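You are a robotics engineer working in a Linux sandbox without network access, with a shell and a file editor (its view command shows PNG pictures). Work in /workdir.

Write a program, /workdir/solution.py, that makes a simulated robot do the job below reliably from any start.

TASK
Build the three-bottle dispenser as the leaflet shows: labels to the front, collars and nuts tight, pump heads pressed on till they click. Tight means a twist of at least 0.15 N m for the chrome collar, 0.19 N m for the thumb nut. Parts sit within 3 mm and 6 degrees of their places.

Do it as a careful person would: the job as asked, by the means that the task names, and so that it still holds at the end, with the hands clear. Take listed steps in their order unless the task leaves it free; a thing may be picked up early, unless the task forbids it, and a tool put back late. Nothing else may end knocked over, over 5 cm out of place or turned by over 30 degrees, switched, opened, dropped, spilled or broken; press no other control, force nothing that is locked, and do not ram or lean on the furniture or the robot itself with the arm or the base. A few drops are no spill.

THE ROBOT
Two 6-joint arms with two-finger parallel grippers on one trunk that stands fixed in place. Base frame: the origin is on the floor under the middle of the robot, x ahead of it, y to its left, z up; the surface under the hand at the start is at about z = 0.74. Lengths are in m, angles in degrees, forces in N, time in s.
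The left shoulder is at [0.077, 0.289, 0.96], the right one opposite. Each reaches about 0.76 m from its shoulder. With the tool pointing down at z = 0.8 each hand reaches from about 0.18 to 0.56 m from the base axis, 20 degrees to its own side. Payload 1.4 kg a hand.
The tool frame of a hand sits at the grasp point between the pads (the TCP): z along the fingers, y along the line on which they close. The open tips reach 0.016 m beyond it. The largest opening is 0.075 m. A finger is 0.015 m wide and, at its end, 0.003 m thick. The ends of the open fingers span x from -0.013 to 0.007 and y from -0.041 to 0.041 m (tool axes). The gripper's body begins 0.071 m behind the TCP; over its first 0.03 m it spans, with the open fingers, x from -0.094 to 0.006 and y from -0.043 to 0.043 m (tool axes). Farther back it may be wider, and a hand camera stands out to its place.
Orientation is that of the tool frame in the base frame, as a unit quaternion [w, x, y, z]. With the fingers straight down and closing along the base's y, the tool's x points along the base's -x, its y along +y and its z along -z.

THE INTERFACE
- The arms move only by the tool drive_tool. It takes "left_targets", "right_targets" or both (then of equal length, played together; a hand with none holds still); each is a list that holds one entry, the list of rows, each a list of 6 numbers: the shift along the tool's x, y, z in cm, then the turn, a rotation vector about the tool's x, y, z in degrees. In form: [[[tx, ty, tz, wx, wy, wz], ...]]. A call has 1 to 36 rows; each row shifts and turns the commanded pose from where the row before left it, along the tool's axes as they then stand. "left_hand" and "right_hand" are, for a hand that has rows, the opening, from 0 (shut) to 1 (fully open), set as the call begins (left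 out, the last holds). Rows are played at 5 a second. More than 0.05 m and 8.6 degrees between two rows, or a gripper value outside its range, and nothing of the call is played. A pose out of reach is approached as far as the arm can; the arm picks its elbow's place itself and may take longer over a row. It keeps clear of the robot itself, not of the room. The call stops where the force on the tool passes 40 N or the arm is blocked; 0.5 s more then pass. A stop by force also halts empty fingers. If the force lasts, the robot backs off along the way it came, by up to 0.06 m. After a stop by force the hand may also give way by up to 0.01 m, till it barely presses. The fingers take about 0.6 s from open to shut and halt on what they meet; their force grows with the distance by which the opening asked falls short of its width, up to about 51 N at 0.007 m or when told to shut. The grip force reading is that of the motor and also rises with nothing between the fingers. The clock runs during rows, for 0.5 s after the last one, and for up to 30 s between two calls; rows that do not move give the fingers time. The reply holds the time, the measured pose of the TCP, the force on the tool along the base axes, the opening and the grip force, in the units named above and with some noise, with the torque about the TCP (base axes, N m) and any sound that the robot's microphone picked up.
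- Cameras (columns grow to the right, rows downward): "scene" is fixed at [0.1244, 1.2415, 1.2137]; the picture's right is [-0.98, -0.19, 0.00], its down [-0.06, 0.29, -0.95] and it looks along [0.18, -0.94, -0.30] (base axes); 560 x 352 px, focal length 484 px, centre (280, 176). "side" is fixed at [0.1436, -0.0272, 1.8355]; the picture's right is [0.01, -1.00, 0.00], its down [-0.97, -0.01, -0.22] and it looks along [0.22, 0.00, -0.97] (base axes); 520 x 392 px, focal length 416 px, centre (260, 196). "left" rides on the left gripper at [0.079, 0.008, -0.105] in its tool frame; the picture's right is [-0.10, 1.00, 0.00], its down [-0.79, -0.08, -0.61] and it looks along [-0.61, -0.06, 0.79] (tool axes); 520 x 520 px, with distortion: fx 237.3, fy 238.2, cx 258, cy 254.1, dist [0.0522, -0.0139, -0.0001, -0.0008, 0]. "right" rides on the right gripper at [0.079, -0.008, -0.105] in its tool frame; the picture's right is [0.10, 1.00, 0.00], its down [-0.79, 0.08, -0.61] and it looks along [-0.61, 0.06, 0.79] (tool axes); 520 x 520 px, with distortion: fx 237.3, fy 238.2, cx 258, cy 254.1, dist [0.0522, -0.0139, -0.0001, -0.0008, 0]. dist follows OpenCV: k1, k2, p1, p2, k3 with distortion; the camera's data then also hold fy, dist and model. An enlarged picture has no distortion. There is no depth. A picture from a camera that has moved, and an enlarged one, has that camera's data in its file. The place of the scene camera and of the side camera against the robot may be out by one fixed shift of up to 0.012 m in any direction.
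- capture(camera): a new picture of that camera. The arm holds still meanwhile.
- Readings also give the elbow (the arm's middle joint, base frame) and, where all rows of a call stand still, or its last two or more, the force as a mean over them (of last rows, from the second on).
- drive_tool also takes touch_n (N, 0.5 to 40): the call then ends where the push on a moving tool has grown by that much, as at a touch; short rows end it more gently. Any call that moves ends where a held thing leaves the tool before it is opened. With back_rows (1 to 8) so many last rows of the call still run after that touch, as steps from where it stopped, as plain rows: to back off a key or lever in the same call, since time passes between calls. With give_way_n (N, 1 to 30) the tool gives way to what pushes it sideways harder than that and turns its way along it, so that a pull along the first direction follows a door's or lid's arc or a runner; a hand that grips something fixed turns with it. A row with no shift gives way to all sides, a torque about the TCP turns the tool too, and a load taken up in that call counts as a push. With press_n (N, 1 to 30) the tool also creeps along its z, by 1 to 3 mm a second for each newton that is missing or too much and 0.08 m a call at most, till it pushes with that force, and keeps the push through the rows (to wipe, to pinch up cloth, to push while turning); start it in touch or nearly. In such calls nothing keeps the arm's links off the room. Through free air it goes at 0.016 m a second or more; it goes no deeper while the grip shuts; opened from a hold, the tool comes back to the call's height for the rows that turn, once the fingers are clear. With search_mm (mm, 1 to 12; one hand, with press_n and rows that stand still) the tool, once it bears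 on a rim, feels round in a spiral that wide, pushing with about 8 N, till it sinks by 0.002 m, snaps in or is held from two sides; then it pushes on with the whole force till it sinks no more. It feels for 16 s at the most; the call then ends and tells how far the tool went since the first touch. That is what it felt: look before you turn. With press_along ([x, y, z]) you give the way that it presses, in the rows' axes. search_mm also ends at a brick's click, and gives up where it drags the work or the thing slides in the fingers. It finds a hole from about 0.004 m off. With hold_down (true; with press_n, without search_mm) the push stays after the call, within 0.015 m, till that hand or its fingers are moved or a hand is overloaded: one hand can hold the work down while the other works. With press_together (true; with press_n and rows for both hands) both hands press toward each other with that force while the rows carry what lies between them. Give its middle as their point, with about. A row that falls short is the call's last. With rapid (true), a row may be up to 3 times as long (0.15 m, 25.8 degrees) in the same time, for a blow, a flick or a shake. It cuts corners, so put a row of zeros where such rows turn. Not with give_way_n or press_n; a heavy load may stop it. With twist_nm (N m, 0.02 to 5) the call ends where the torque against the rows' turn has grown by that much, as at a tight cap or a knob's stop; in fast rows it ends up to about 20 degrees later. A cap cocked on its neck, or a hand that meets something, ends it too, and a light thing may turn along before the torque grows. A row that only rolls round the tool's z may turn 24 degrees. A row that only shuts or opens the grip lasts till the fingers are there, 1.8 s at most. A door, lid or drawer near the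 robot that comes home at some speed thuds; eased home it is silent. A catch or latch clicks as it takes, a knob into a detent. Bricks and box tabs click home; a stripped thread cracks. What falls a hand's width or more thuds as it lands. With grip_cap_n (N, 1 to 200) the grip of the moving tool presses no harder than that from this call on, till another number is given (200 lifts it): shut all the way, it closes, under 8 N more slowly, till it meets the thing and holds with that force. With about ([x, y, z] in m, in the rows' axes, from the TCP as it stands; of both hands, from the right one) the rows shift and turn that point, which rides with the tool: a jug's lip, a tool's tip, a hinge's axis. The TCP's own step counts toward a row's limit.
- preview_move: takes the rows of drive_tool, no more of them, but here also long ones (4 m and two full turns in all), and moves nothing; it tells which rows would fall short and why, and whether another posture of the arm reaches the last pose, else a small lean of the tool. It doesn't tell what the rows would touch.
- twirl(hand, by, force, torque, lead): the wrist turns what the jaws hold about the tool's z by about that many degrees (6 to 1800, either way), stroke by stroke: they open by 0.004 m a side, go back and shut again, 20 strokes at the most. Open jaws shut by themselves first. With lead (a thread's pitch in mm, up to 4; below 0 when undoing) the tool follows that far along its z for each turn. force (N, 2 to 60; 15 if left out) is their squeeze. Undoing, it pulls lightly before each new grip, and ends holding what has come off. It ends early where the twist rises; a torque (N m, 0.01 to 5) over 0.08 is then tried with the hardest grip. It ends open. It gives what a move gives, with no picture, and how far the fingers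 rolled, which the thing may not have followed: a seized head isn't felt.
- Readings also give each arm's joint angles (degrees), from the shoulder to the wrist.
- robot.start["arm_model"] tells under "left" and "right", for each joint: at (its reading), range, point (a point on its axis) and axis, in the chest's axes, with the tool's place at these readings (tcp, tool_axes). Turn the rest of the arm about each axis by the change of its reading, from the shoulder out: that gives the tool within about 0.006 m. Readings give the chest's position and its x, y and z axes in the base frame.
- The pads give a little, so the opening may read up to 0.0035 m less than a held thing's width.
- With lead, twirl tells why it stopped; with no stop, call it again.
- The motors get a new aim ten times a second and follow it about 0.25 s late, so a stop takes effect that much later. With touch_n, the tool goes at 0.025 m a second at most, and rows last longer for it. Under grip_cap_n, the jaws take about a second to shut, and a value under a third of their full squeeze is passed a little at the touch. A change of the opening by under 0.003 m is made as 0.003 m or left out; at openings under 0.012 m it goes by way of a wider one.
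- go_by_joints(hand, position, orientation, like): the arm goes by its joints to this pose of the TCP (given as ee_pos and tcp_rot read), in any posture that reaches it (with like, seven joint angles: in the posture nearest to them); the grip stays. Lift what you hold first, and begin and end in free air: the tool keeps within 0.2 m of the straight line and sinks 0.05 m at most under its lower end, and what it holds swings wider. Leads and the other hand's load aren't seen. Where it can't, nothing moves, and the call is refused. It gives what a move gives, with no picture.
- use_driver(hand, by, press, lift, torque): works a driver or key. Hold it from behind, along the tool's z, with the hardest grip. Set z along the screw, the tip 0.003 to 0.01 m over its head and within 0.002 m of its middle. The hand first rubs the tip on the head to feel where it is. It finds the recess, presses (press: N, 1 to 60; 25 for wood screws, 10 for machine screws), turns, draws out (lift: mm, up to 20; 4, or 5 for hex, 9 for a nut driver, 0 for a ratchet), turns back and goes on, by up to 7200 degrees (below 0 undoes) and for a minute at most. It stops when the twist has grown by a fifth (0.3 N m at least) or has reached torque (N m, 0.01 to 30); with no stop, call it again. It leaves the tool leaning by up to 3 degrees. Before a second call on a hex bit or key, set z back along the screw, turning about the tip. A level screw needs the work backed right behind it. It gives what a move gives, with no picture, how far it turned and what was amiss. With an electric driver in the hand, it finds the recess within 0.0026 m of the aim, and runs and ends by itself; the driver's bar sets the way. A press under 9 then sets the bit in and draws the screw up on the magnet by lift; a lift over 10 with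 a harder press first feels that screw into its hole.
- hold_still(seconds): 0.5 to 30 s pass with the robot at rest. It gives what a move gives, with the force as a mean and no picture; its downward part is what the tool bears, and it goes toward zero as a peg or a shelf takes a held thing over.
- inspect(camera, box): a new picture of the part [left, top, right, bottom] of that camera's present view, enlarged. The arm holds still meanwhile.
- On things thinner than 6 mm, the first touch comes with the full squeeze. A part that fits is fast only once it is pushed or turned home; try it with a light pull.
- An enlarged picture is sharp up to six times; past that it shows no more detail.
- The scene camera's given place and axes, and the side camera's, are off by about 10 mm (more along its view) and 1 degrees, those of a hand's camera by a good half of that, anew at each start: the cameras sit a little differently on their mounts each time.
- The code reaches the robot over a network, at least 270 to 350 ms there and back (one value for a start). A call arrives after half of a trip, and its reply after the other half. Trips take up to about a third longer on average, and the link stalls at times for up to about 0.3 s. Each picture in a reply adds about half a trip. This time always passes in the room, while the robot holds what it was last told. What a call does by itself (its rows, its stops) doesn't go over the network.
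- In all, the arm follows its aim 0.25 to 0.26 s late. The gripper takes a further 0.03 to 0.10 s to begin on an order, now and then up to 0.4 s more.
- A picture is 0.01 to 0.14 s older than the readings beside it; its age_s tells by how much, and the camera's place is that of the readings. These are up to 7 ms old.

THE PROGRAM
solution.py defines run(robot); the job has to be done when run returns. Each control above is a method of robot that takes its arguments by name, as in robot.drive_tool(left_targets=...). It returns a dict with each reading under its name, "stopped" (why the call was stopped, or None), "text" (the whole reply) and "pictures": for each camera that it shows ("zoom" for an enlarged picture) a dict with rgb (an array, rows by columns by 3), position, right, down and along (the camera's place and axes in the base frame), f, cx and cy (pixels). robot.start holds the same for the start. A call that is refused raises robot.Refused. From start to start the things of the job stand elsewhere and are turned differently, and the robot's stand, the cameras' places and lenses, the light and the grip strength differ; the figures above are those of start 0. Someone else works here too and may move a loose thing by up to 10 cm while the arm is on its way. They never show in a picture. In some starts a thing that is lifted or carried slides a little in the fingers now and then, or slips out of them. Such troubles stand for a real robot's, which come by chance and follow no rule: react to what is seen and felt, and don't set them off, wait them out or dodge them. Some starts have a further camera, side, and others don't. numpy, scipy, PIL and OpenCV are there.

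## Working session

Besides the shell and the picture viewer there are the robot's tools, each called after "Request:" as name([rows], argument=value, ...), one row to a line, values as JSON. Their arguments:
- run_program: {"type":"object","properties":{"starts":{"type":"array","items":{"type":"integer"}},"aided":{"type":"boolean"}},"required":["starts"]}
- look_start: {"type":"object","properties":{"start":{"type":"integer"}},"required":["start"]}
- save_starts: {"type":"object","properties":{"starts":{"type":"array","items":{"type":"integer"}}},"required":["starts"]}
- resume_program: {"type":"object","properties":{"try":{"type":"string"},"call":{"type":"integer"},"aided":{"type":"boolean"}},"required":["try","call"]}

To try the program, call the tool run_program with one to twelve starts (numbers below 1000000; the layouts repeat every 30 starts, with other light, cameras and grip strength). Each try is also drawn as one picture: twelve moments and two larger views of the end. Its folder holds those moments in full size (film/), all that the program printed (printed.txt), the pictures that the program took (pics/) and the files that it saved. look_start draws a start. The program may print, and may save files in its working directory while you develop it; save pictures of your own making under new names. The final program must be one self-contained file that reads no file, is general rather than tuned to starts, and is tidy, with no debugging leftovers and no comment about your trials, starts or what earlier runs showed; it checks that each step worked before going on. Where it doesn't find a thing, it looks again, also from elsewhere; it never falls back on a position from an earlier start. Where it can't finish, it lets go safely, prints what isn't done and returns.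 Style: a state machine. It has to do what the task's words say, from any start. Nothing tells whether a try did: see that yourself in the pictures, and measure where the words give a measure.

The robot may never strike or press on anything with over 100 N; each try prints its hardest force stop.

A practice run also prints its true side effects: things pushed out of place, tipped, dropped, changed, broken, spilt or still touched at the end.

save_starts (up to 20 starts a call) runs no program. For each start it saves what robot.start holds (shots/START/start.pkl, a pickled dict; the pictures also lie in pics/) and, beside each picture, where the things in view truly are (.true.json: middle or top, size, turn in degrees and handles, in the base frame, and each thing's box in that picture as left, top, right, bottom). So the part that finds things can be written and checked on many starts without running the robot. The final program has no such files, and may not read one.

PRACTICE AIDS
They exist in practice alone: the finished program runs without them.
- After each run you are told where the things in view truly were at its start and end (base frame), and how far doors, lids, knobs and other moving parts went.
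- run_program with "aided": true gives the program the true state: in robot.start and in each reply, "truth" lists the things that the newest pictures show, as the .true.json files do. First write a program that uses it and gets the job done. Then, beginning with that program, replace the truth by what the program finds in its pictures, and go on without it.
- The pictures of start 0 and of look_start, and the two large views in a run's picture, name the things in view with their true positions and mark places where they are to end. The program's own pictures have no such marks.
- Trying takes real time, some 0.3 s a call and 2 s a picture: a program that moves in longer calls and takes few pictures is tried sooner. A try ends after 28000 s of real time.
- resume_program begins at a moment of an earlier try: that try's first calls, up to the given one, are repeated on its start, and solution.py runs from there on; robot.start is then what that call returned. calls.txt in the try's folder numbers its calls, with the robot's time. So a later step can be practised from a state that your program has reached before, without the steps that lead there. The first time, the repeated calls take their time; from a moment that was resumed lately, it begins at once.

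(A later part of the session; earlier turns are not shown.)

```bash
cd /workdir && cat src/80_job*
```

```text
# ------------------------------------------------------------------------- state machine

TIGHT = 0.4             # N m, well over what collars and nuts need and well under what they bear
MOST_TROUBLES = 25
MOST_TRIES = 10         # at any one job


class Job:
    """One part that is to go to one place along the stand."""

    def __init__(self, kind, along, colour=None):
        self.kind, self.along, self.colour = kind, along * MM, colour
        self.thing, self.tries = None, 0        # the thing is set once the job is done

    def takes(self, thing):
        return thing.kind is self.kind and thing.colour == self.colour

    def __str__(self):
        return '%s at %d mm' % (self.kind.name, round(self.along / MM))


def leaflet(colours):
    """The jobs in their order, for pockets with tags of these colours."""
    steps = ((PUMP, POCKETS), (COLLAR, POCKETS), (PLATE, [0]), (NUT, POSTS), (HEAD, POCKETS))
    return ([Job(BOTTLE, along, colour) for along, colour in zip(POCKETS, colours)]
            + [Job(kind, along) for kind, places in steps for along in places])


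class Builder(Bench):
    """Each state is a method that does one step, checks it and returns the next state's name.
    A step that goes wrong raises Trouble, which leads to recover."""

    def __init__(self, robot):
        super().__init__(robot)
        self.robot, self.state, self.troubles = robot, 'find_stand', 0
        self.jobs, self.job, self.plan, self.winding = leaflet(HUES), None, None, None
        self.calibrated = []            # the arms that are
        self.lost = None                # where the part that went missing was last known to be

    def advance(self):
        try:
            self.state = getattr(self, self.state)()
        except (Trouble, self.robot.Refused) as trouble:
            print('%s: %s' % (self.state, trouble))
            self.troubles += 1
            if self.state in ('give_up', 'finish'):
                self.state = 'finish' if self.state == 'give_up' else None
            else:
                self.state = 'recover' if self.troubles < MOST_TROUBLES else 'give_up'

    def open_jobs(self):
        return [job for job in self.jobs if not job.thing]

    def missing(self):
        """The kinds of which too few loose parts are known."""
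        jobs = self.open_jobs()
        return {job.kind for job in jobs if sum(map(job.takes, self.loose))
                < sum(other.kind is job.kind and other.colour == job.colour for other in jobs)}

    def seat(self, job):
        return self.stand.pose @ pose((0, job.along, job.kind.seat))

    def forget(self, thing):
        """Has the next search look for this part anew."""
        self.loose.remove(thing)
        self.lost = pose(carry(thing.pose, thing.kind.middle))

    def aim(self, height):
        """The tool's pose that holds the part at this height over its goal."""
        return lifted(self.plan.goal, height) @ inverse(self.held)

    # Getting to know the table

    def find_stand(self):
        """Finds the stand with the camera of an arm that is not calibrated yet."""
        self.use(next(arm for arm in self.arms if arm not in self.calibrated))
        fit, colours = self.look_for_stand()
        if self.stand is None:
            self.stand = Thing(STAND, upright((*fit.pose[:2, 3], TABLE), yaw_of(fit.pose)))
            self.easel = Thing(EASEL, self.stand.pose)
            self.furniture += [self.stand, self.easel]
            self.jobs = leaflet(colours)
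        centre = pose(self.stand.pose[:3, 3])
        trial = self.arm.calibration.moved_to(self.arm.joints)
        trial.learn(trial.slopes(centre[:3, 3]),
                    twist_of(inverse(centre) @ fit.pose @ inverse(self.stand.pose) @ centre),
                    np.diag(np.repeat([2 * MM, 0.5 * DEG], 3) ** -2))
        self.arm.calibration = trial
        return 'calibrate'

    def calibrate(self):
        """Sights the stand from many postures, and the fingertips against it."""
        arm, views, sightings = self.arm, [], 0
        window = arm.window(carry(arm.tool, FINGERTIP + [(0, -0.05, 0), (0, 0.05, 0)]))
        for seed in range(3):
            for _ in self.tour(carry(self.stand.pose, UP * 0.03), 7, seed=seed):
                sightings += self.sight_stand()
                views.append(arm.look(window=window))
            if sightings >= 6 and arm.calibration.learn_fingertips(views, arm.opening):
                self.calibrated.append(arm)
                return 'find_stand' if len(self.calibrated) < len(self.arms) else 'survey'
        raise Trouble('the %s arm could not be calibrated' % arm.side)

    def tiles(self, shift=0.0):
        return [carry(self.stand.pose, (x, y + shift, 0))
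                for y in (-0.4, -0.2, 0, 0.2, 0.4) for x in (-0.11, 0.08)]

    def survey(self):
        """Looks over the whole table, tile by tile."""
        left, right = (carry(arm.calibration.seat(arm.calibration.values), SHOULDERS[arm.side])
                       for arm in self.arms)
        self.deck.pose = (upright((left + right) / 2, np.arctan2(*(left - right)[1::-1]) - np.pi / 2)
                          @ pose(-(SHOULDERS['left'] + SHOULDERS['right']) / 2))
        for centre in self.tiles():
            self.use(self.arms[int(centre[1] < 0)])
            for _ in self.tour(centre, 1, reach=0.32, pitch=20):
                self.look_over(centre)
        return 'search'

    def scans(self, rounds):
        """Scans of the table for as long as parts are missing. Each round has its middle, its
        radius and a number of looks."""
        for centre, radius, count in rounds:
            if self.missing():
                self.use(self.arms[int(centre[1] < 0)])
                for _ in self.tour(centre, count, reach=0.18 + 0.8 * radius, pitch=30, seed=self.troubles):
                    yield self.scan(centre, radius)
                    if not self.missing():
                        break

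    def search(self):
        """Looks for parts that are missing: near where one was lost, then anywhere."""
        lost, self.lost = self.lost, None
        first = np.r_[(self.stand.pose if lost is None else lost)[:2, 3], TABLE]
        tiles = sorted(self.tiles(0.1) + self.tiles(-0.1), key=lambda tile: np.linalg.norm(tile - first))
        for scan in self.scans([(first, 0.09, 2), (first, 0.17, 3)] + [(tile, 0.15, 2) for tile in tiles]):
            for kind in self.missing():
                for stray in apart(self.strays(scan, kind))[:2]:
                    if kind in self.missing():
                        self.examine(stray)
        if self.unseen in self.furniture:
            self.furniture.remove(self.unseen)
            self.furniture += [Thing(RACK if thing.kind is PUMP else CRADLE,
                                     pose(thing.pose[:3, 3], self.stand.pose[:3, :3]))
                               for thing in self.loose if thing.kind.foot]
        for thing in self.loose:        # the leaflet cannot be where a part is
            while self.easel.gap(thing.points()) < 0.015:
                self.easel.pose = self.easel.pose @ pose((5 * MM, 0, 0))
        return 'choose'

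    def choose(self):
        """Takes up the next job, and plans which hand is to bring which part, and how."""
        self.plan = None
        if not self.open_jobs():
            return 'finish'
        job = self.job = self.open_jobs()[0]
        seat, choice = self.seat(job), list(filter(job.takes, self.loose))
        if not choice or job.tries >= MOST_TRIES:
            return 'give_up'
        choice = ([thing for thing in choice if distance(thing.pose, seat) < 0.02]
                  or [thing for thing in choice if fallen(thing.pose)] or choice)
        thing, off = choice[0], carry(inverse(seat), choice[0].pose[:3, 3])
        if fallen(thing.pose):
            plans = [plan for arm in self.arms
                     for plan in plans_to_right(arm, thing, seat, self.stand, self.things())]
        elif not thing.label_known:
            return 'read_label'
        elif job.kind.slack and np.hypot(*off[:2]) < 3 * MM and off[2] < job.kind.slack + 2 * MM:
            plans = plans_in_place(self.arms, thing, seat, self.things(thing))
        else:
            plans = plans_to_seat(self.arms, choice, seat, self.stand, self.things())
        job.tries += 1
        if all(plan.cost > SHIFT for plan in plans):
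            plans += plans_to_shift(self.arms, thing, self.stand, self.things())
            plans += plans_to_drag(self.arms, thing, self.things())
        plans = [plan for plan in plans if plan.cost < HOPELESS]
        if not plans:
            self.forget(thing)
            raise Trouble('there is no way to bring the %s' % job)
        plan = self.plan = min(plans, key=lambda plan: plan.cost)
        return 'preview' if plan.seated and (job.kind is PLATE or job.tries > 2) else 'approach'

    def read_label(self):
        """Looks at a bottle's sides until the label is seen, or three bare ones."""
        bottle = next(filter(self.job.takes, self.loose))
        self.use(self.arms[int(bottle.pose[1, 3] < 0)])
        bodies, votes, tried = self.bodies(bottle), np.zeros(4), np.zeros(4)
        tools = lookouts(self.arm, carry(bottle.pose, UP * 0.05), self.things(), 0.24, 45)

        def prospect(tool):
            eye = carry(tool, EYE)
            return sum(np.clip(facing(face, eye) - 0.35, 0, 0.25) / (1 + tries) ** 2
                       * (1 - hidden(eye, carry(face, LABEL[::7]), bodies).mean())
                       for face, vote, tries in zip(faces(bottle.pose), votes, tried) if not vote)

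        while tools and tried.sum() < 12:
            tools.sort(key=prospect)
            self.travel(tools.pop(), FULL_OPENING)
            view = self.arm.look(bottle.corners())
            shown = [facing(face, view.pose[:3, 3]) for face in faces(bottle.pose)]
            tried += np.array(shown) >= min(max(shown), 0.35)
            bottle.pose = faces(bottle.pose)[np.argmin(shown)]      # is fitted without its label
            if not self.measure(view, bottle, 3, 3, 3):
                break
            bottle.pose = faces(bottle.pose)[-np.argmin(shown)]
            votes += [label_shows(view, face, bottle.colour, bodies) for face in faces(bottle.pose)]
            if np.sum(votes > 0) == 1 or np.sum(votes < 0) == 3:
                bottle.pose, bottle.label_known = faces(bottle.pose)[votes.argmax()], True
                return 'choose'
        self.forget(bottle)
        raise Trouble('the label of the %s bottle was not found' % bottle.colour)

    # Fetching a part

    def preview(self):
        """Sights the stand from where the hand is going to be, as the part may hide it there."""
        plan = self.plan
        self.use(plan.arm)
        self.travel(lifted(plan.goal, plan.drop + HOVER) @ inverse(plan.thing.pose) @ plan.grasp(),
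                    plan.hold.opening)
        plan.sighted = self.sight_stand()
        return 'approach'

    def approach(self):
        thing = self.plan.thing
        self.use(self.plan.arm)
        self.travel(lifted(self.plan.grasp(), HOVER), self.plan.hold.opening)
        if not self.measure(self.arm.look(thing.corners()), thing, 3, 3, 4):
            raise Trouble('the %s is not where it was' % thing.kind.name)
        return 'drag' if self.plan.hold is FINGERTIPS else 'grip'

    def drag(self):
        plan, arm = self.plan, self.arm
        arm.arrive(lifted(plan.grasp(), 4 * MM), HOVER)
        arm.press(2, 2)
        arm.press(2, 0.4, arm.line(arm.tool, plan.goal @ inverse(plan.origin) @ arm.tool, 3 * MM))
        arm.move(lifted(arm.tool, 0.04))
        self.plan = None
        self.forget(plan.thing)
        return 'search'

    def grip(self):
        plan, thing, arm = self.plan, self.plan.thing, self.arm
        arm.arrive(plan.grasp(), HOVER + RISE)
        self.measure(arm.look(thing.corners()), thing, 1.5, 1, 2, thing.kind is PLATE)
        if np.linalg.norm(arm.tool[:3, 3] - plan.grasp()[:3, 3]) > 1.5 * MM:
            arm.arrive(plan.grasp(), HOVER)
        if flat_on_table(thing.kind, thing.pose):
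            arm.press(1, 1)
        arm.grip(0)
        if not arm.holds(plan.hold.width):
            raise Trouble('the fingers missed the %s' % thing.kind.name)
        held = inverse(arm.tool) @ thing.pose
        self.held = pose((0, -carry(held, plan.hold.spot)[1], 0)) @ held
        self.load, self.width, plan.origin = thing, plan.hold.width, thing.pose
        return 'insert' if plan.in_place else 'lift'

    def lift(self):
        self.arm.move(lifted(self.arm.tool, clearance(self.load.kind, self.plan.origin)), stride=0.008)
        self.check_load()
        return 'bring'

    def bring(self):
        self.travel(self.aim(self.plan.drop + 0.006))
        return 'align'

    def align(self):
        """Lines the part up over its goal, and over the part that it goes onto."""
        plan, load, job = self.plan, self.load, self.job
        below = next((other for other in self.jobs if plan.seated and other.along == job.along
                      and other.kind is {PUMP: BOTTLE, COLLAR: PUMP, HEAD: PUMP}.get(job.kind)), None)
        for _ in range(4):
            if plan.seated and load.kind is not PLATE:
                plan.sighted |= self.sight_stand()
            view = self.check_load(plan.goal[:3, 3] + UP * (plan.drop - 0.021))
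            if below:
                below.thing.pose = self.seat(below)
                leeway = (1, 0.3, 1) if plan.sighted else (3, 2, 1)
                plan.sighted |= self.measure(view, below.thing, *leeway)
                plan.goal = pose((*(below.thing.pose - plan.goal)[:2, 3], 0)) @ plan.goal
            if plan.seated and not plan.sighted:
                raise Trouble('the stand is not where it was')
            turn = rotation_vector(inverse(plan.goal) @ load.pose)
            loose = 1 if plan.seated else 4
            if distance(plan.goal, load.pose) < loose * 0.8 * MM and np.abs(turn).max() < loose * DEG:
                break
            self.arm.nudge(self.aim(load.pose[2, 3] - plan.goal[2, 3] - 1 * MM))
        return 'insert'

    # Fitting it

    def insert(self):
        """Lowers the part until it rests. If it catches on the way, the hand feels for the hole,
        and if that fails too, takes the part up a little to line it up anew."""
        arm, plan, load = self.arm, self.plan, self.load
        rest, felt = plan.goal[2, 3] + plan.slack, False
        self.follow_load()
        for _ in range(5):
            before = load.pose[2, 3]
            arm.press(4, 2 + max(before - rest, 0) / 0.014)
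            self.check_load()
            stalled = load.pose[2, 3] > before - 1 * MM
            if load.pose[2, 3] < rest + (8 if stalled and not plan.slack else 1.8) * MM:
                return 'release' if not plan.slack else 'click' if load.kind is HEAD else 'unhand'
            if stalled:
                if felt:
                    break
                felt = True
                arm.press(8, 1, search_mm=3)
                self.follow_load()
        plan.catches += 1
        if plan.catches % 3 == 0:
            raise Trouble('the %s does not go down' % load.kind.name)
        arm.press(1, 1)
        arm.move(lifted(arm.tool, 0.012), stride=0.004)
        return 'align'

    def unhand(self):
        """From here on the part is on its thread, and the hand only turns it."""
        self.load, self.winding = None, Winding(self.plan, self.things(self.plan.thing))
        return 'screw'

    def swing_back(self):
        """Opens the fingers, turns them back, and sees how far down the part is."""
        arm, plan, thing, winding = self.arm, self.plan, self.plan.thing, self.winding
        path = [arm.aim] * 2 + winding.swing(winding.first, winding.lag)
        arm.follow(path, self.width + 0.012, rest=1)
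        thing.pose = lifted(plan.goal, thing.pose[2, 3] - plan.goal[2, 3])
        if self.measure(arm.look(thing.corners()), thing, 2, 2):
            winding.learn_lag()

    def screw(self):
        """One stroke, which ends early when the twist rises."""
        arm, kind, winding = self.arm, self.job.kind, self.winding
        winding.strokes -= 1
        if winding.strokes < 0:
            raise Trouble('the %s does not get tight' % kind.name)
        path = [arm.aim] * 4 + winding.swing(winding.last, -1.5 * MM * UP)
        stopped = arm.follow(path, 0, rest=0, grip_cap_n=32, twist_nm=0.2)
        if not arm.holds(self.width):
            raise Trouble('the fingers came off the %s' % kind.name)
        self.swing_back()
        return 'tighten' if stopped else 'screw'

    def tighten(self):
        """Turns on by small steps with the hardest grip, reading the twist at rest after each."""
        arm, winding = self.arm, self.winding
        friction = abs(arm.torque[2])
        arm.grip(0)
        for azimuth in np.arange(winding.first, winding.last, -5 * DEG)[1:15]:
            arm.follow(winding.swing(azimuth)[-1:])
            if arm.holds(self.width) and arm.torque[2] - friction > TIGHT:
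                return 'release'
        self.swing_back()
        return 'screw'

    def click(self):
        """Presses a head harder and harder until it snaps on."""
        arm, plan = self.arm, self.plan
        miss = wrap(yaw_of(self.load.pose) - yaw_of(plan.goal))
        if abs(miss) > 2 * DEG:
            arm.move(about(self.load.pose[:3, 3], -UP * miss) @ arm.tool)
        for force in (20, 25, 30, 30):
            arm.press(force, 2.5)
            if 'snap' in arm.heard:
                break
        arm.press(1, 2)
        return 'release'

    def release(self):
        plan = self.plan
        self.let_go(self.width)
        if plan.seated or not fallen(plan.origin):
            return 'verify'
        self.plan = None
        self.forget(plan.thing)
        return 'search'

    def verify(self):
        """Looks whether the part sits where it should, if need be from other sides."""
        plan, thing = self.plan, self.plan.thing
        for _ in itertools.chain([None], self.tour(thing.corners().mean(0), 2, reach=0.22)):
            thing.pose = plan.goal
            sighted = not plan.seated or self.sight_stand()
            view = self.arm.look(thing.corners())
            if not self.measure(view, thing, 1.5, 2, 2, 0.5):
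                continue
            if not plan.seated:
                return 'choose'
            miss = twist_of(inverse(self.seat(self.job)) @ thing.pose)
            bare = thing.kind is BOTTLE and label_shows(
                view, thing.pose, thing.colour, self.bodies(thing)) < 0
            if (sighted and not bare and np.hypot(*miss[:2]) < 2.8 * MM and abs(miss[2]) < 1.7 * MM
                    and abs(miss[5]) * thing.kind.keyed < 4 * DEG):
                self.loose.remove(thing)
                self.built.append(thing)
                self.job.thing, thing.pose = thing, self.seat(self.job)
                return 'choose'
        raise Trouble('the %s does not sit right' % thing.kind.name)

    # When something went wrong

    def recover(self):
        """With the part still in hand, tries again or puts it back. Else looks for it anew."""
        arm, plan = self.arm, self.plan
        arm.aim = arm.joints
        if self.holding() and not plan.in_place and plan.setbacks < 3:
            plan.setbacks += 1
            self.follow_load()
            arm.move(lifted(arm.tool, max(plan.goal[2, 3] + plan.drop - self.load.pose[2, 3], 0) + 0.01))
            if plan.setbacks > 1:
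                plan.goal, plan.seated = plan.origin, False
            return 'bring'
        self.follow_load()
        tool = plan and plan.grasp()
        self.let_go(plan.hold.width if plan else FULL_OPENING)
        if plan:
            arm.troubled.append(tool)
            self.plan = None
            self.forget(plan.thing)
        if len(self.calibrated) < len(self.arms):
            return 'find_stand'
        return 'check_stand' if self.job else 'survey'

    def check_stand(self):
        """Follows the stand if it was moved, and looks whether the part is on its seat."""
        job, seat = self.job, self.seat(self.job)
        self.use(min(self.arms, key=lambda arm: distance(seat, pose(SHOULDERS[arm.side]))))
        for _ in self.tour(carry(seat, UP * 0.01), 3, reach=0.25):
            if self.sight_stand():
                break
        else:
            found = self.look_for_stand()[0].pose
            move = upright((*found[:2, 3], TABLE), yaw_of(found)) @ inverse(self.stand.pose)
            for thing in [self.stand, *self.built]:
                thing.pose = move @ thing.pose
            return 'search'
        if self.lost is not None and distance(self.lost, seat) < 0.05:
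            thing = part(job.kind, lifted(seat, job.kind.slack), job.colour)
            if self.measure(self.arm.look(thing.corners()), thing, 2, 5, 5, 2):
                thing.merit = np.inf
                self.loose.append(thing)
        return 'search'

    def give_up(self):
        """Sets down what the hand may hold, where it is."""
        if self.load:
            self.follow_load()
            self.arm.press(3, 2 + (self.load.pose[2, 3] - TABLE) / 0.012)
            self.let_go(self.width)
        return 'finish'

    def finish(self):
        print('Not done: ' + ', '.join(map(str, self.open_jobs())) if self.open_jobs()
              else 'The dispenser is built.')
        for arm in sorted(self.arms, key=lambda arm: arm is not self.arm):
            self.park(arm)
        return None


def run(robot):
    builder = Builder(robot)
    while builder.state:
        builder.advance()
```

```bash
cd /workdir && cat src/60_world* src/20_shapes*
```

```text
# --------------------------------------------------------------------------------- world

AZIMUTHS = wrap(np.arange(24) * 15 * DEG)
PITCHES = (-145, -134, -120, -105, -90, -75, -62, -54, -46, -30, -20, -10, 0, 8, 16, 23, 30, 36, 42,
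           48, 56, 62, 75, 90, 105, 120, 134, 145)
HOVER = 0.025                           # a hand stops this far above for a look
PAD = np.array([-1, 0, 10]) * MM        # the point between the pads that meets a part's axis


class Hold:
    """A way to grip a part, in millimetres and degrees.

    width: between the fingers; floor: the lowest that they may reach on the part; off: how far
    their middle is from its axis; sides: the azimuths that the hand may have, give or take;
    pitches and rolls: how it may lean. All these count from the part's own axes. askew: how far
    from level the fingers may close; spare: how much wider they are open as they come down.
    """

    def __init__(self, width, floor, sides=(0,), give=180, off=(0, 0), pitches=PITCHES, rolls=(0,),
                 askew=18, spare=14):
        self.width, self.opening = width * MM, (width + spare) * MM
        self.spot, self.askew = np.r_[off, floor] * MM, askew * DEG
        self.sides = np.abs(wrap(AZIMUTHS[:, None] - np.array(sides) * DEG)).min(1) < (give + 1) * DEG
        self.leans = np.array(list(itertools.product(pitches, rolls))) * DEG
        self.tools = np.array([[self.tool(azimuth, *lean) for azimuth in AZIMUTHS]
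                               for lean in self.leans])
        self.hand = hand_points(self.opening)

    def snug(self):
        """The same hold with the fingers opened less, for a cramped place."""
        hold = copy.copy(self)
        hold.opening = self.width + 0.007
        hold.hand = hand_points(hold.opening)
        return hold

    def tool(self, azimuth, pitch, roll=0.0):
        """The tool's pose in the part's frame."""
        axes = hand_axes(azimuth, pitch, roll)
        height = (6 * abs(np.cos(pitch)) + 7 * abs(np.sin(pitch))) * MM
        return pose(self.spot + UP * height - axes @ PAD, axes)


class Kind:
    """How a kind of part is found and handled, in millimetres and degrees.

    tone: the test of its colour; yaws: the turns in which it looks different; holds: the usual
    one, then others for a part that fell over; falls: how it may come to lie (see resting);
    foot: its height over the table as it is laid out; draw: how far it is lifted to come free;
    seat: its height on the stand; slack: how much higher it rests before it is screwed or pressed
    home; drop: how far over its seat it is clear of everything.
    """

    def __init__(self, name, shape, tone, yaws, holds, falls, draw, seat, drop, slack=0, foot=0):
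        self.name, self.shape, self.tone, self.yaws = name, shape, tone, yaws
        self.holds, self.hold, self.falls, self.keyed = holds, holds[0], falls, len(yaws) > 1
        self.draw, self.seat, self.drop, self.slack, self.foot = np.array(
            [draw, seat, drop, slack, foot]) * MM
        self.points = np.vstack([solid.surface(9 * MM) for solid in shape.solids])
        self.middle = (self.points.min(0) + self.points.max(0)) / 2
        shown = self.points[self.points[:, 2] >= 0.7 * self.points[:, 2].max()]
        self.skin = 0.8 * shown + 0.2 * shown.mean(0)

    def resting(self, tip, spin=0):
        """Its pose on a level place when it is spun about its axis, then tipped about y."""
        turn = rotation([0, tip * DEG, 0]) @ rotation(UP * spin * DEG)
        return pose(-np.r_[turn[:2] @ self.middle, (self.points @ turn[2]).min()], turn)


def vivid(saturation, value):
    return saturation > 0.3 and value > 0.35


def pale(saturation, value):
    return saturation < 0.6 and value > 0.35


def white(saturation, value):
    return saturation < 0.25 and value > 0.5


def dark(saturation, value):
    return saturation < 0.5 and value < 0.45


SQUARE = (0, 90, 180, 270)
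SLIGHT = range(-20, 31, 10)
BOTTLE = Kind('bottle', bottle_shape(), vivid, range(0, 90, 8),
              [Hold(23.8, 87.5), Hold(44, 55, SQUARE, 0), Hold(44, 20, SQUARE, 0)], [(90, 0)],
              draw=20, seat=6, drop=18)
PUMP = Kind('pump', pump_shape(), white, [0],
            [Hold(14, 72.5), Hold(12, 50), Hold(8, 85), Hold(5.3, 27), Hold(5.3, 5)],
            [(82, 0), (104, 0)], draw=80, seat=36, drop=68, foot=6)
COLLAR = Kind('collar', collar_shape(), pale, [0], [Hold(31.6, 2.5)], [(90, 0), (180, 0)],
              draw=16, seat=95.2, drop=38.5, slack=5.8)
PLATE = Kind('plate', plate_shape(), pale, range(-90, 90, 3),
             [Hold(50, -4, (90, 270), 0, (0, 0), SLIGHT, (-11, -9, -7, -4, 0, 4, 7, 9, 11), 12)]
             + [Hold(26, -5, (0, 180), 0, (0, y), SLIGHT, askew=12) for y in (-31, 31)],
             [(0, 0)], draw=20, seat=92, drop=42, foot=12)
NUT = Kind('nut', nut_shape(), vivid, [0], [Hold(25.8, 4)], [(90, 0), (180, 0)],
           draw=16, seat=96, drop=15, slack=7.3)
HEAD = Kind('head', head_shape(), dark, range(0, 360, 10),
            [Hold(26, 8, (0, 180), 30), Hold(44.9, 5, (90, 270), 15, (-9.5, 0))],
            [(90, 107), (90, -107), (180, 0)], draw=16, seat=124, drop=14, slack=7)
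KINDS = (BOTTLE, PUMP, COLLAR, PLATE, NUT, HEAD)
ENDWISE = dict(pitches=[0], rolls=(-90, 90))
PINCHES = {kind: [hold.snug() for hold in kind.holds + more] for kind, more in {
    BOTTLE: [], PUMP: [], PLATE: [], COLLAR: [Hold(15, 1.5, **ENDWISE)], NUT: [Hold(14, 1, **ENDWISE)],
    HEAD: [Hold(21, 4.5, **ENDWISE), Hold(6.3, 10.2, off=(-25, 0), **ENDWISE),
           Hold(7.7, 9.5, (0, 180), 0, (-25, 0))]}.items()}
FINGERTIPS = Hold(0, 0, pitches=range(-15, 46, 15), rolls=range(-30, 31, 15), askew=45, spare=0)
SCREWED = {COLLAR: 3.2, NUT: 6.1}       # with the turns that they take


def fallen(frame):
    return tilt_of(frame) > 15 * DEG


def flat_on_table(kind, frame):
    return kind is PLATE and frame[2, 3] < TABLE + kind.foot / 2


class Thing:
    def __init__(self, shape, frame, kind=None, colour=None):
        self.shape, self.pose, self.kind, self.colour = shape, frame, kind, colour
        self.merit = 0.0                    # how well it was seen
        self.label_known = kind is not BOTTLE
        corners = np.vstack([solid.corners for solid in shape.solids])
        self.low, self.high = corners.min(0), corners.max(0)

    def corners(self):
        return carry(self.pose, box_corners(*zip(self.low, self.high)))

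    def points(self, scale=1.0):
        """Points all over a part, or inside it."""
        return carry(self.pose, self.kind.middle + scale * (self.kind.points - self.kind.middle))

    def encloses(self, points):
        local = carry(inverse(self.pose), points)
        return np.any([solid.gap(local) < 0 for solid in self.shape.solids], 0)

    def gap(self, points):
        """The least distance to the points; infinite if they are all far off."""
        local = carry(inverse(self.pose), points)
        local = local[((local > self.low - 0.04) & (local < self.high + 0.04)).all(1)]
        return min(solid.gap(local).min(initial=np.inf) for solid in self.shape.solids)


def part(kind, frame, colour=None):
    return Thing(kind.shape, frame, kind, colour)


def crowding(points, things, scale):
    """Grows as the points come within some times scale of things or of the table."""
    gaps = np.array([thing.gap(points) for thing in things] + [points[:, 2].min() - TABLE + 2 * MM])
    return np.exp(-gaps / scale).sum() + 100 * np.sum(gaps < 0.5 * MM)


def grasps(kind, hold, frame):
    """The tool's poses, by lean and azimuth, for holding a part at this pose. They are raised
    where a fingertip would meet the table."""
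    tools, spread = frame @ hold.tools, hold.opening / 2
    tips = np.array(box_corners((-5.5 * MM, 6 * MM), (-spread, spread), (16 * MM,)))
    lowest = (tools[..., 2, :3] @ tips.T).min(-1) + tools[..., 2, 3]
    ground = carry(frame, kind.points)[:, 2].min()
    ground = min(ground, ground - kind.foot, key=lambda height: abs(height - TABLE))
    tools[..., 2, 3] += np.maximum(min(ground, TABLE + 3 * MM) + 0.7 * MM - lowest, 0)
    return tools


def viewpoint(target, axes, forward_angle, side_angle, reach):
    """The tool's pose from which its camera sees the target at these angles from the fingers."""
    sight = np.array([-np.tan(forward_angle), np.tan(side_angle), 1])
    return pose(target - axes @ (EYE + reach * sight / np.linalg.norm(sight)), axes)


class Relief:
    """How high the table and the things on it reach, with a margin all round."""

    CELL = 4 * MM
    GRID = np.moveaxis(np.mgrid[-0.1:0.9:CELL, -0.9:0.9:CELL], 0, 2)

    def __init__(self, things, margin):
        self.heights = np.full(self.GRID.shape[:2], TABLE + margin)
        for thing in things:
            corners, back = thing.corners(), inverse(thing.pose)
            cells = tuple(map(slice, self.cell(corners.min(0) - 2 * margin),
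                              self.cell(corners.max(0) + 2 * margin) + 1))
            floor = np.insert(self.GRID[cells].reshape(-1, 2), 2, 0, axis=1)
            for solid in thing.shape.solids:
                free = solid.entry(carry(back, UP * 1000), carry(back, floor), margin)
                self.heights[cells] = np.maximum(
                    self.heights[cells], 1000 * (1 - free).reshape(self.heights[cells].shape))

    def cell(self, points):
        index = np.round((points[..., :2] - self.GRID[0, 0]) / self.CELL).astype(int)
        return np.clip(index, 0, np.array(self.heights.shape) - 1)

    def lift(self, points):
        """How much higher the points have to be (or may be lower) to be clear."""
        return (self.heights[tuple(self.cell(points).T)] - points[:, 2]).max()


def paced(side, stops):
    """Postures through these stops (the first left out), one for each row, at an even pace."""
    dense = np.vstack([np.linspace(*pair, 4, endpoint=False) for pair in zip(stops, stops[1:])]
                      + [stops[-1]])
    tools = [forward(side, joints) for joints in dense]
    moves = np.array([twist_of(inverse(last) @ tool) for last, tool in zip(tools, tools[1:])])
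    rows = np.r_[0, np.cumsum(np.maximum(np.linalg.norm(moves[:, :3], axis=1) / 0.025,
                                         np.linalg.norm(moves[:, 3:], axis=1) / (5.5 * DEG)))]
    times = np.linspace(0, rows[-1], int(rows[-1]) + 2)[1:]
    return list(np.array([np.interp(times, rows, angles) for angles in dense.T]).T)


def route(arm, goal, hand, load, things):
    """The postures that take the hand to a pose, round or over what is in the way. hand and load
    are points in the tool's frame. A load is kept low over the table wherever there is room."""
    points, relief = np.vstack([hand, load]), Relief(things, 0.014 if len(load) else 0.02)
    ends = [arm.aim, arm.posture(goal)]
    direct = [arm.calibration.tool(joints) for joints in [arm.aim] + paced(arm.side, ends)]
    heading = np.arctan2(*(goal - direct[0])[1::-1, 3])
    lanes = [pose(rotation(UP * heading)[:, 1] * 0.025 * lane) for lane in range(-7, 8)]
    tools = np.array([lane @ tool for tool in direct for lane in lanes])
    lifts = np.array([relief.lift(carry(tool, points)) for tool in tools])
    tools[:, 2, 3] += lifts if len(load) else np.maximum(lifts, 0)
    heights = np.array([carry(tool, load)[:, 2].min() - TABLE if len(load) else 0 for tool in tools])
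    rises = ndimage.maximum_filter(tools[:, 2, 3].reshape(-1, len(lanes)), 3).ravel() - tools[:, 2, 3]
    strains = np.minimum([max(strain(arm.posture(lifted(tool, height))) for height in {0, rise})
                          for tool, rise in zip(tools, rises)], 300)
    grid = np.argwhere(np.ones((len(direct), len(lanes))))
    steps = tools[:, None, :3, 3] - tools[:, :3, 3]
    costs = ((np.hypot(steps[..., 0], steps[..., 1]) + np.abs(steps[..., 2]) + 2 * MM)
             * (1 + (heights[:, None] + heights) / 0.06) + 0.02 * strains)
    costs[np.abs(grid[:, None] - grid).max(2) != 1] = 0
    chain = [len(tools) - 1 - len(lanes) // 2]
    before = dijkstra(costs, indices=len(lanes) // 2, return_predecessors=True)[1]
    while before[chain[0]] >= 0:
        chain.insert(0, before[chain[0]])
    tools = tools[chain]
    tools[:, 2, 3] = ndimage.maximum_filter1d(tools[:, 2, 3], 3)
    tools[[0, -1], 2, 3] = np.maximum(tools[[0, -1], 2, 3], (direct[0][2, 3], goal[2, 3]))
    stops = [joints for pair in zip([direct[0], *tools], [*tools, goal]) for joints in arm.line(*pair, 0.03)]
    path = paced(arm.side, [ends[0], *stops[:-1], ends[1]])
    if any(crowding(carry(arm.calibration.tool(joints), points), things, MM) >= 100
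           for joints in path[1:]):
        raise Trouble('no clear way for the %s hand' % arm.side)
    return path


def lookouts(arm, target, things, reach=0.3, pitch=40, seed=0):
    """Clear poses of the tool from which its camera sees the target."""
    random, found = np.random.default_rng(seed), []
    heading = np.arctan2(*(target - SHOULDERS[arm.side])[1::-1])
    for _ in range(300):
        azimuth, lean, roll, ahead, aside = random.uniform(
            (-85, 0, -15, 0, -15), (85, pitch, 15, 18, 15)) * DEG
        tool = viewpoint(target, hand_axes(heading + azimuth, lean, roll), ahead, aside,
                         reach + random.uniform(-0.04, 0.04))
        if (strain(arm.posture(tool)) < 0.7
                and crowding(carry(tool, OPEN_HAND), things, 10 * MM) < 0.2):
            found.append(tool)
    return found


def varied(arm, tools, count):
    """Some of these poses: a middling one, then those with the most unlike postures."""
    if not tools:
        return []
    postures = np.array([arm.posture(tool) for tool in tools])
    chosen = [np.linalg.norm(postures - postures.mean(0), axis=1).argmin()]
    while len(chosen) < min(count, len(tools)):
        chosen.append(np.linalg.norm(postures[:, None] - postures[chosen], axis=2).min(1).argmax())
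    return [tools[index] for index in chosen[:1] + sorted(chosen[1:], key=lambda i: postures[i, 5])]
# -------------------------------------------------------------------------------- shapes

class Shape:
    """The edges and solids of a thing. Its sizes are given in millimetres."""

    def __init__(self, spacing):
        self.spacing = spacing * MM
        self.edges = np.zeros((0, 6))       # points, each with the edge's direction
        self.tubes = []                     # round walls: their outline depends on the eye
        self.solids = []

    def samples(self, start, end):
        length = np.linalg.norm(end - start)
        count = max(2, round(length / self.spacing))
        share = (np.arange(count)[:, None] + 0.5) / count
        return np.c_[start + share * (end - start), np.tile((end - start) / length, (count, 1))]

    def path(self, *corners):
        corners = np.array(corners) * MM
        self.edges = np.vstack([self.edges] + list(map(self.samples, corners, corners[1:])))
        return self

    def rectangle(self, xs, ys, zs):
        a, b, d, c = box_corners(xs, ys, zs)
        return self.path(a, b, c, d, a)

    def ring(self, radius, z, centre=(0, 0)):
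        count = max(12, round(2 * np.pi * radius * MM / self.spacing))
        self.edges = np.vstack([self.edges, np.c_[
            circle_points(radius, z, centre, count) * MM,
            circle_points(1, 0, count=count)[:, [1, 0, 2]] * [-1, 1, 0]]])
        return self

    def block(self, xs, ys, zs):
        self.solids.append(Solid(np.array(box_corners(xs, ys, zs)) * MM))
        return self

    def rounded_block(self, xs, ys, zs, radius):
        inner = np.array(box_corners(*[(a + radius, b - radius) for a, b in (xs, ys, zs)])) * MM
        self.tubes += [(inner[i], inner[i + bit], radius * MM, radius * MM)
                       for i in range(8) for bit in (1, 2, 4) if not i & bit]
        around = np.array([p for p in box_corners(*[(-1, 0, 1)] * 3) if any(p)])
        around = around / np.linalg.norm(around, axis=1, keepdims=True) * radius * MM
        self.solids.append(Solid((inner[:, None] + around).reshape(-1, 3)))
        return self

    def cone(self, radii, low, high, centre=(0, 0)):
        self.solids.append(Solid(np.vstack([circle_points(radius, z, centre)
                                            for radius, z in zip(radii, (low, high))]) * MM))
        self.tubes.append((np.r_[centre, low] * MM, np.r_[centre, high] * MM,
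                           radii[0] * MM, radii[1] * MM))
        return self

    def cylinder(self, radius, low, high, centre=(0, 0)):
        return self.cone((radius, radius), low, high, centre)

    def outline(self, eye):
        """The edge points that the shape itself does not hide from the eye."""
        found = [self.edges]
        for start, end, first, second in self.tubes:
            length = np.linalg.norm(end - start)
            axis = (end - start) / length
            along = (eye - start) @ axis
            toward = eye - start - axis * along
            away = np.linalg.norm(toward) + 1e-9
            ratio = (first + (second - first) * along / length) / away
            for turn in (-1, 1) if abs(ratio) < 1 else ():
                side = rotation(axis * turn * np.arccos(ratio)) @ toward / away
                found.append(self.samples(start + first * side, end + second * side))
        found = np.vstack(found)
        for solid in self.solids:
            found = found[solid.entry(eye, found[:, :3], -0.1 * MM) == 1]
        return found


POCKETS = (62, 0, -62)
POSTS = (116, -116)


def stand_shape():
    shape = Shape(5).block((-38, 38), (-132, 132), (0, 24))
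    for z in (0, 24):
        shape.rectangle((-38, 38), (-132, 132), (z,))
    for x, y, _ in box_corners((-38, 38), (-132, 132), (0,)):
        shape.path((x, y, 0), (x, y, 24))
    for y in POCKETS:
        shape.rectangle((-34.8, -27.8), (y - 23, y + 23), (24,))
        shape.rectangle((-38,), (y - 26, y + 26), (4.7, 18.1))
    for centre in [(0, y) for y in POSTS]:
        shape.cylinder(6.9, 24, 92, centre).ring(6.9, 92, centre)
        shape.cylinder(3.9, 92, 108.5, centre).ring(3.9, 108.5, centre)
    return shape


def bottle_shape():
    shape = Shape(2.5).rounded_block((-22, 22), (-22, 22), (0, 81), 3.6)
    shape.rectangle((-22,), (-18, 18), (26, 72.5)).block((-8, 8), (-8, 8), (81, 97))
    return shape.cylinder(11.9, 86, 96).ring(11.9, 96).ring(7.2, 97.5)


def pump_shape():
    shape = Shape(1.5).cylinder(2.65, 0.5, 41.7).ring(2.65, 0.5).cone((2.65, 6), 41.7, 47.7)
    shape.cylinder(6, 47.7, 68).cylinder(11.05, 68, 69.5).ring(11.05, 69.5)
    shape.cylinder(7, 69.5, 82).ring(7, 82).cone((7, 6), 82, 83).ring(6, 83)
    return shape.cylinder(4, 83, 97).ring(4, 97).cone((4, 3), 97, 98).ring(3, 98)


def collar_shape():
    return Shape(2).cylinder(15.8, 0, 13.5).ring(15.8, 0).ring(14.9, 15).ring(7.6, 15)


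def nut_shape():
    shape = Shape(2).cylinder(7.9, 0, 4.3).ring(7.9, 0).cylinder(12.9, 4.3, 13).ring(12.9, 4.3)
    return shape.ring(12.2, 14).ring(4.35, 14)


def head_shape():
    shape = Shape(1.5).cylinder(10.9, 0, 10.8).ring(10.9, 0)
    shape.cylinder(13, 10.8, 19.45).ring(13, 10.8).ring(13, 19.45)
    shape.cone((13, 11.5), 19.45, 21).ring(11.5, 21)
    return shape.rounded_block((-31.9, -10), (-3.87, 3.87), (13.1, 19.4), 1.7)


def plate_shape():
    shape = Shape(4).block((-25, 25), (-132, 132), (0, 4)).rectangle((-25, 25), (-132, 132), (4,))
    for y in POCKETS:
        shape.ring(18.7, 4, (0, y))
    for y in POSTS:
        shape.ring(4.6, 4, (0, y))
    return shape


STAND = stand_shape()
LABEL = np.mgrid[-22:-21, -13:14:3, 31:69:4].reshape(3, -1).T * MM
DECK = Shape(5).block((-200, 168), (-445, 445), (800, 864))
UNSEEN = Shape(5).block((165, 900), (-900, 900), (700, 860))    # the table, until it is surveyed
RACK = Shape(5).block((-18, 18), (-25, 25), (-6, 66))       # around one pump
CRADLE = Shape(5).block((-31, 31), (85, 95), (-12, -1)).block((-31, 31), (-95, -85), (-12, -1))
EASEL = Shape(5)                                            # where the leaflet may lean
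EASEL.solids.append(Solid(np.array(box_corners((170, 500), (-300, 300), (0,))
                                   + box_corners((330, 500), (-300, 300), (280,))) * MM))


def finger_solids(side):
    """One finger in the tool's frame, with its pad at y = 0."""
    levels = [(16, -5.5, 2.2), (-4, -26, 7), (-40, -66, 22), (-52, -100, 27), (-68, -100, 27)]
    slices = [box_corners((back, 6), (0, side * thick), (z,)) for z, back, thick in levels]
    return [Solid(np.array(a + b) * MM) for a, b in zip(slices, slices[1:])]


FINGERS = {side: finger_solids(side) for side in (-1, 1)}
PALM = box((-0.100, 0.010), (-0.048, 0.048), (-0.092, -0.058))
WRIST = Solid(np.vstack([circle_points(0.033, z, (-0.044, 0), 8) for z in (-0.092, -0.2)]))
CAMERA = box((0.068, 0.104), (-0.026, 0.026), (-0.138, -0.100))
EYE = np.array([0.079, 0, -0.105])
FINGERTIP = np.array([5.5, 0, 16]) * MM       # the corner that the hand's camera sees as the tip
GREY_PATCH = np.mgrid[-20:-19, -24:25:2, -105:-85:2].reshape(3, -1).T * MM      # on the palm
HAND_TINT = np.array([0.975, 1, 1.03])
FULL_OPENING = 0.075


def hand_solids(tool, opening):
    """The fingers and the palm, as a list of (pose, solids)."""
    return [(tool, [PALM])] + [(tool @ pose((0, side * opening / 2, 0)), FINGERS[side])
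                               for side in (-1, 1)]


FINGER_POINTS = {side: np.vstack([solid.surface(spacing * MM) for solid, spacing
                                  in zip(FINGERS[side], (4, 8, 14, 14))]) for side in (-1, 1)}
BODY_POINTS = np.vstack([solid.surface(16 * MM) for solid in (PALM, WRIST, CAMERA)])


def hand_points(opening):
    """Points all over the hand, in the tool's frame."""
    return np.vstack([BODY_POINTS] + [FINGER_POINTS[side] + (0, side * opening / 2, 0)
                                      for side in (-1, 1)])


OPEN_HAND = hand_points(FULL_OPENING)
```

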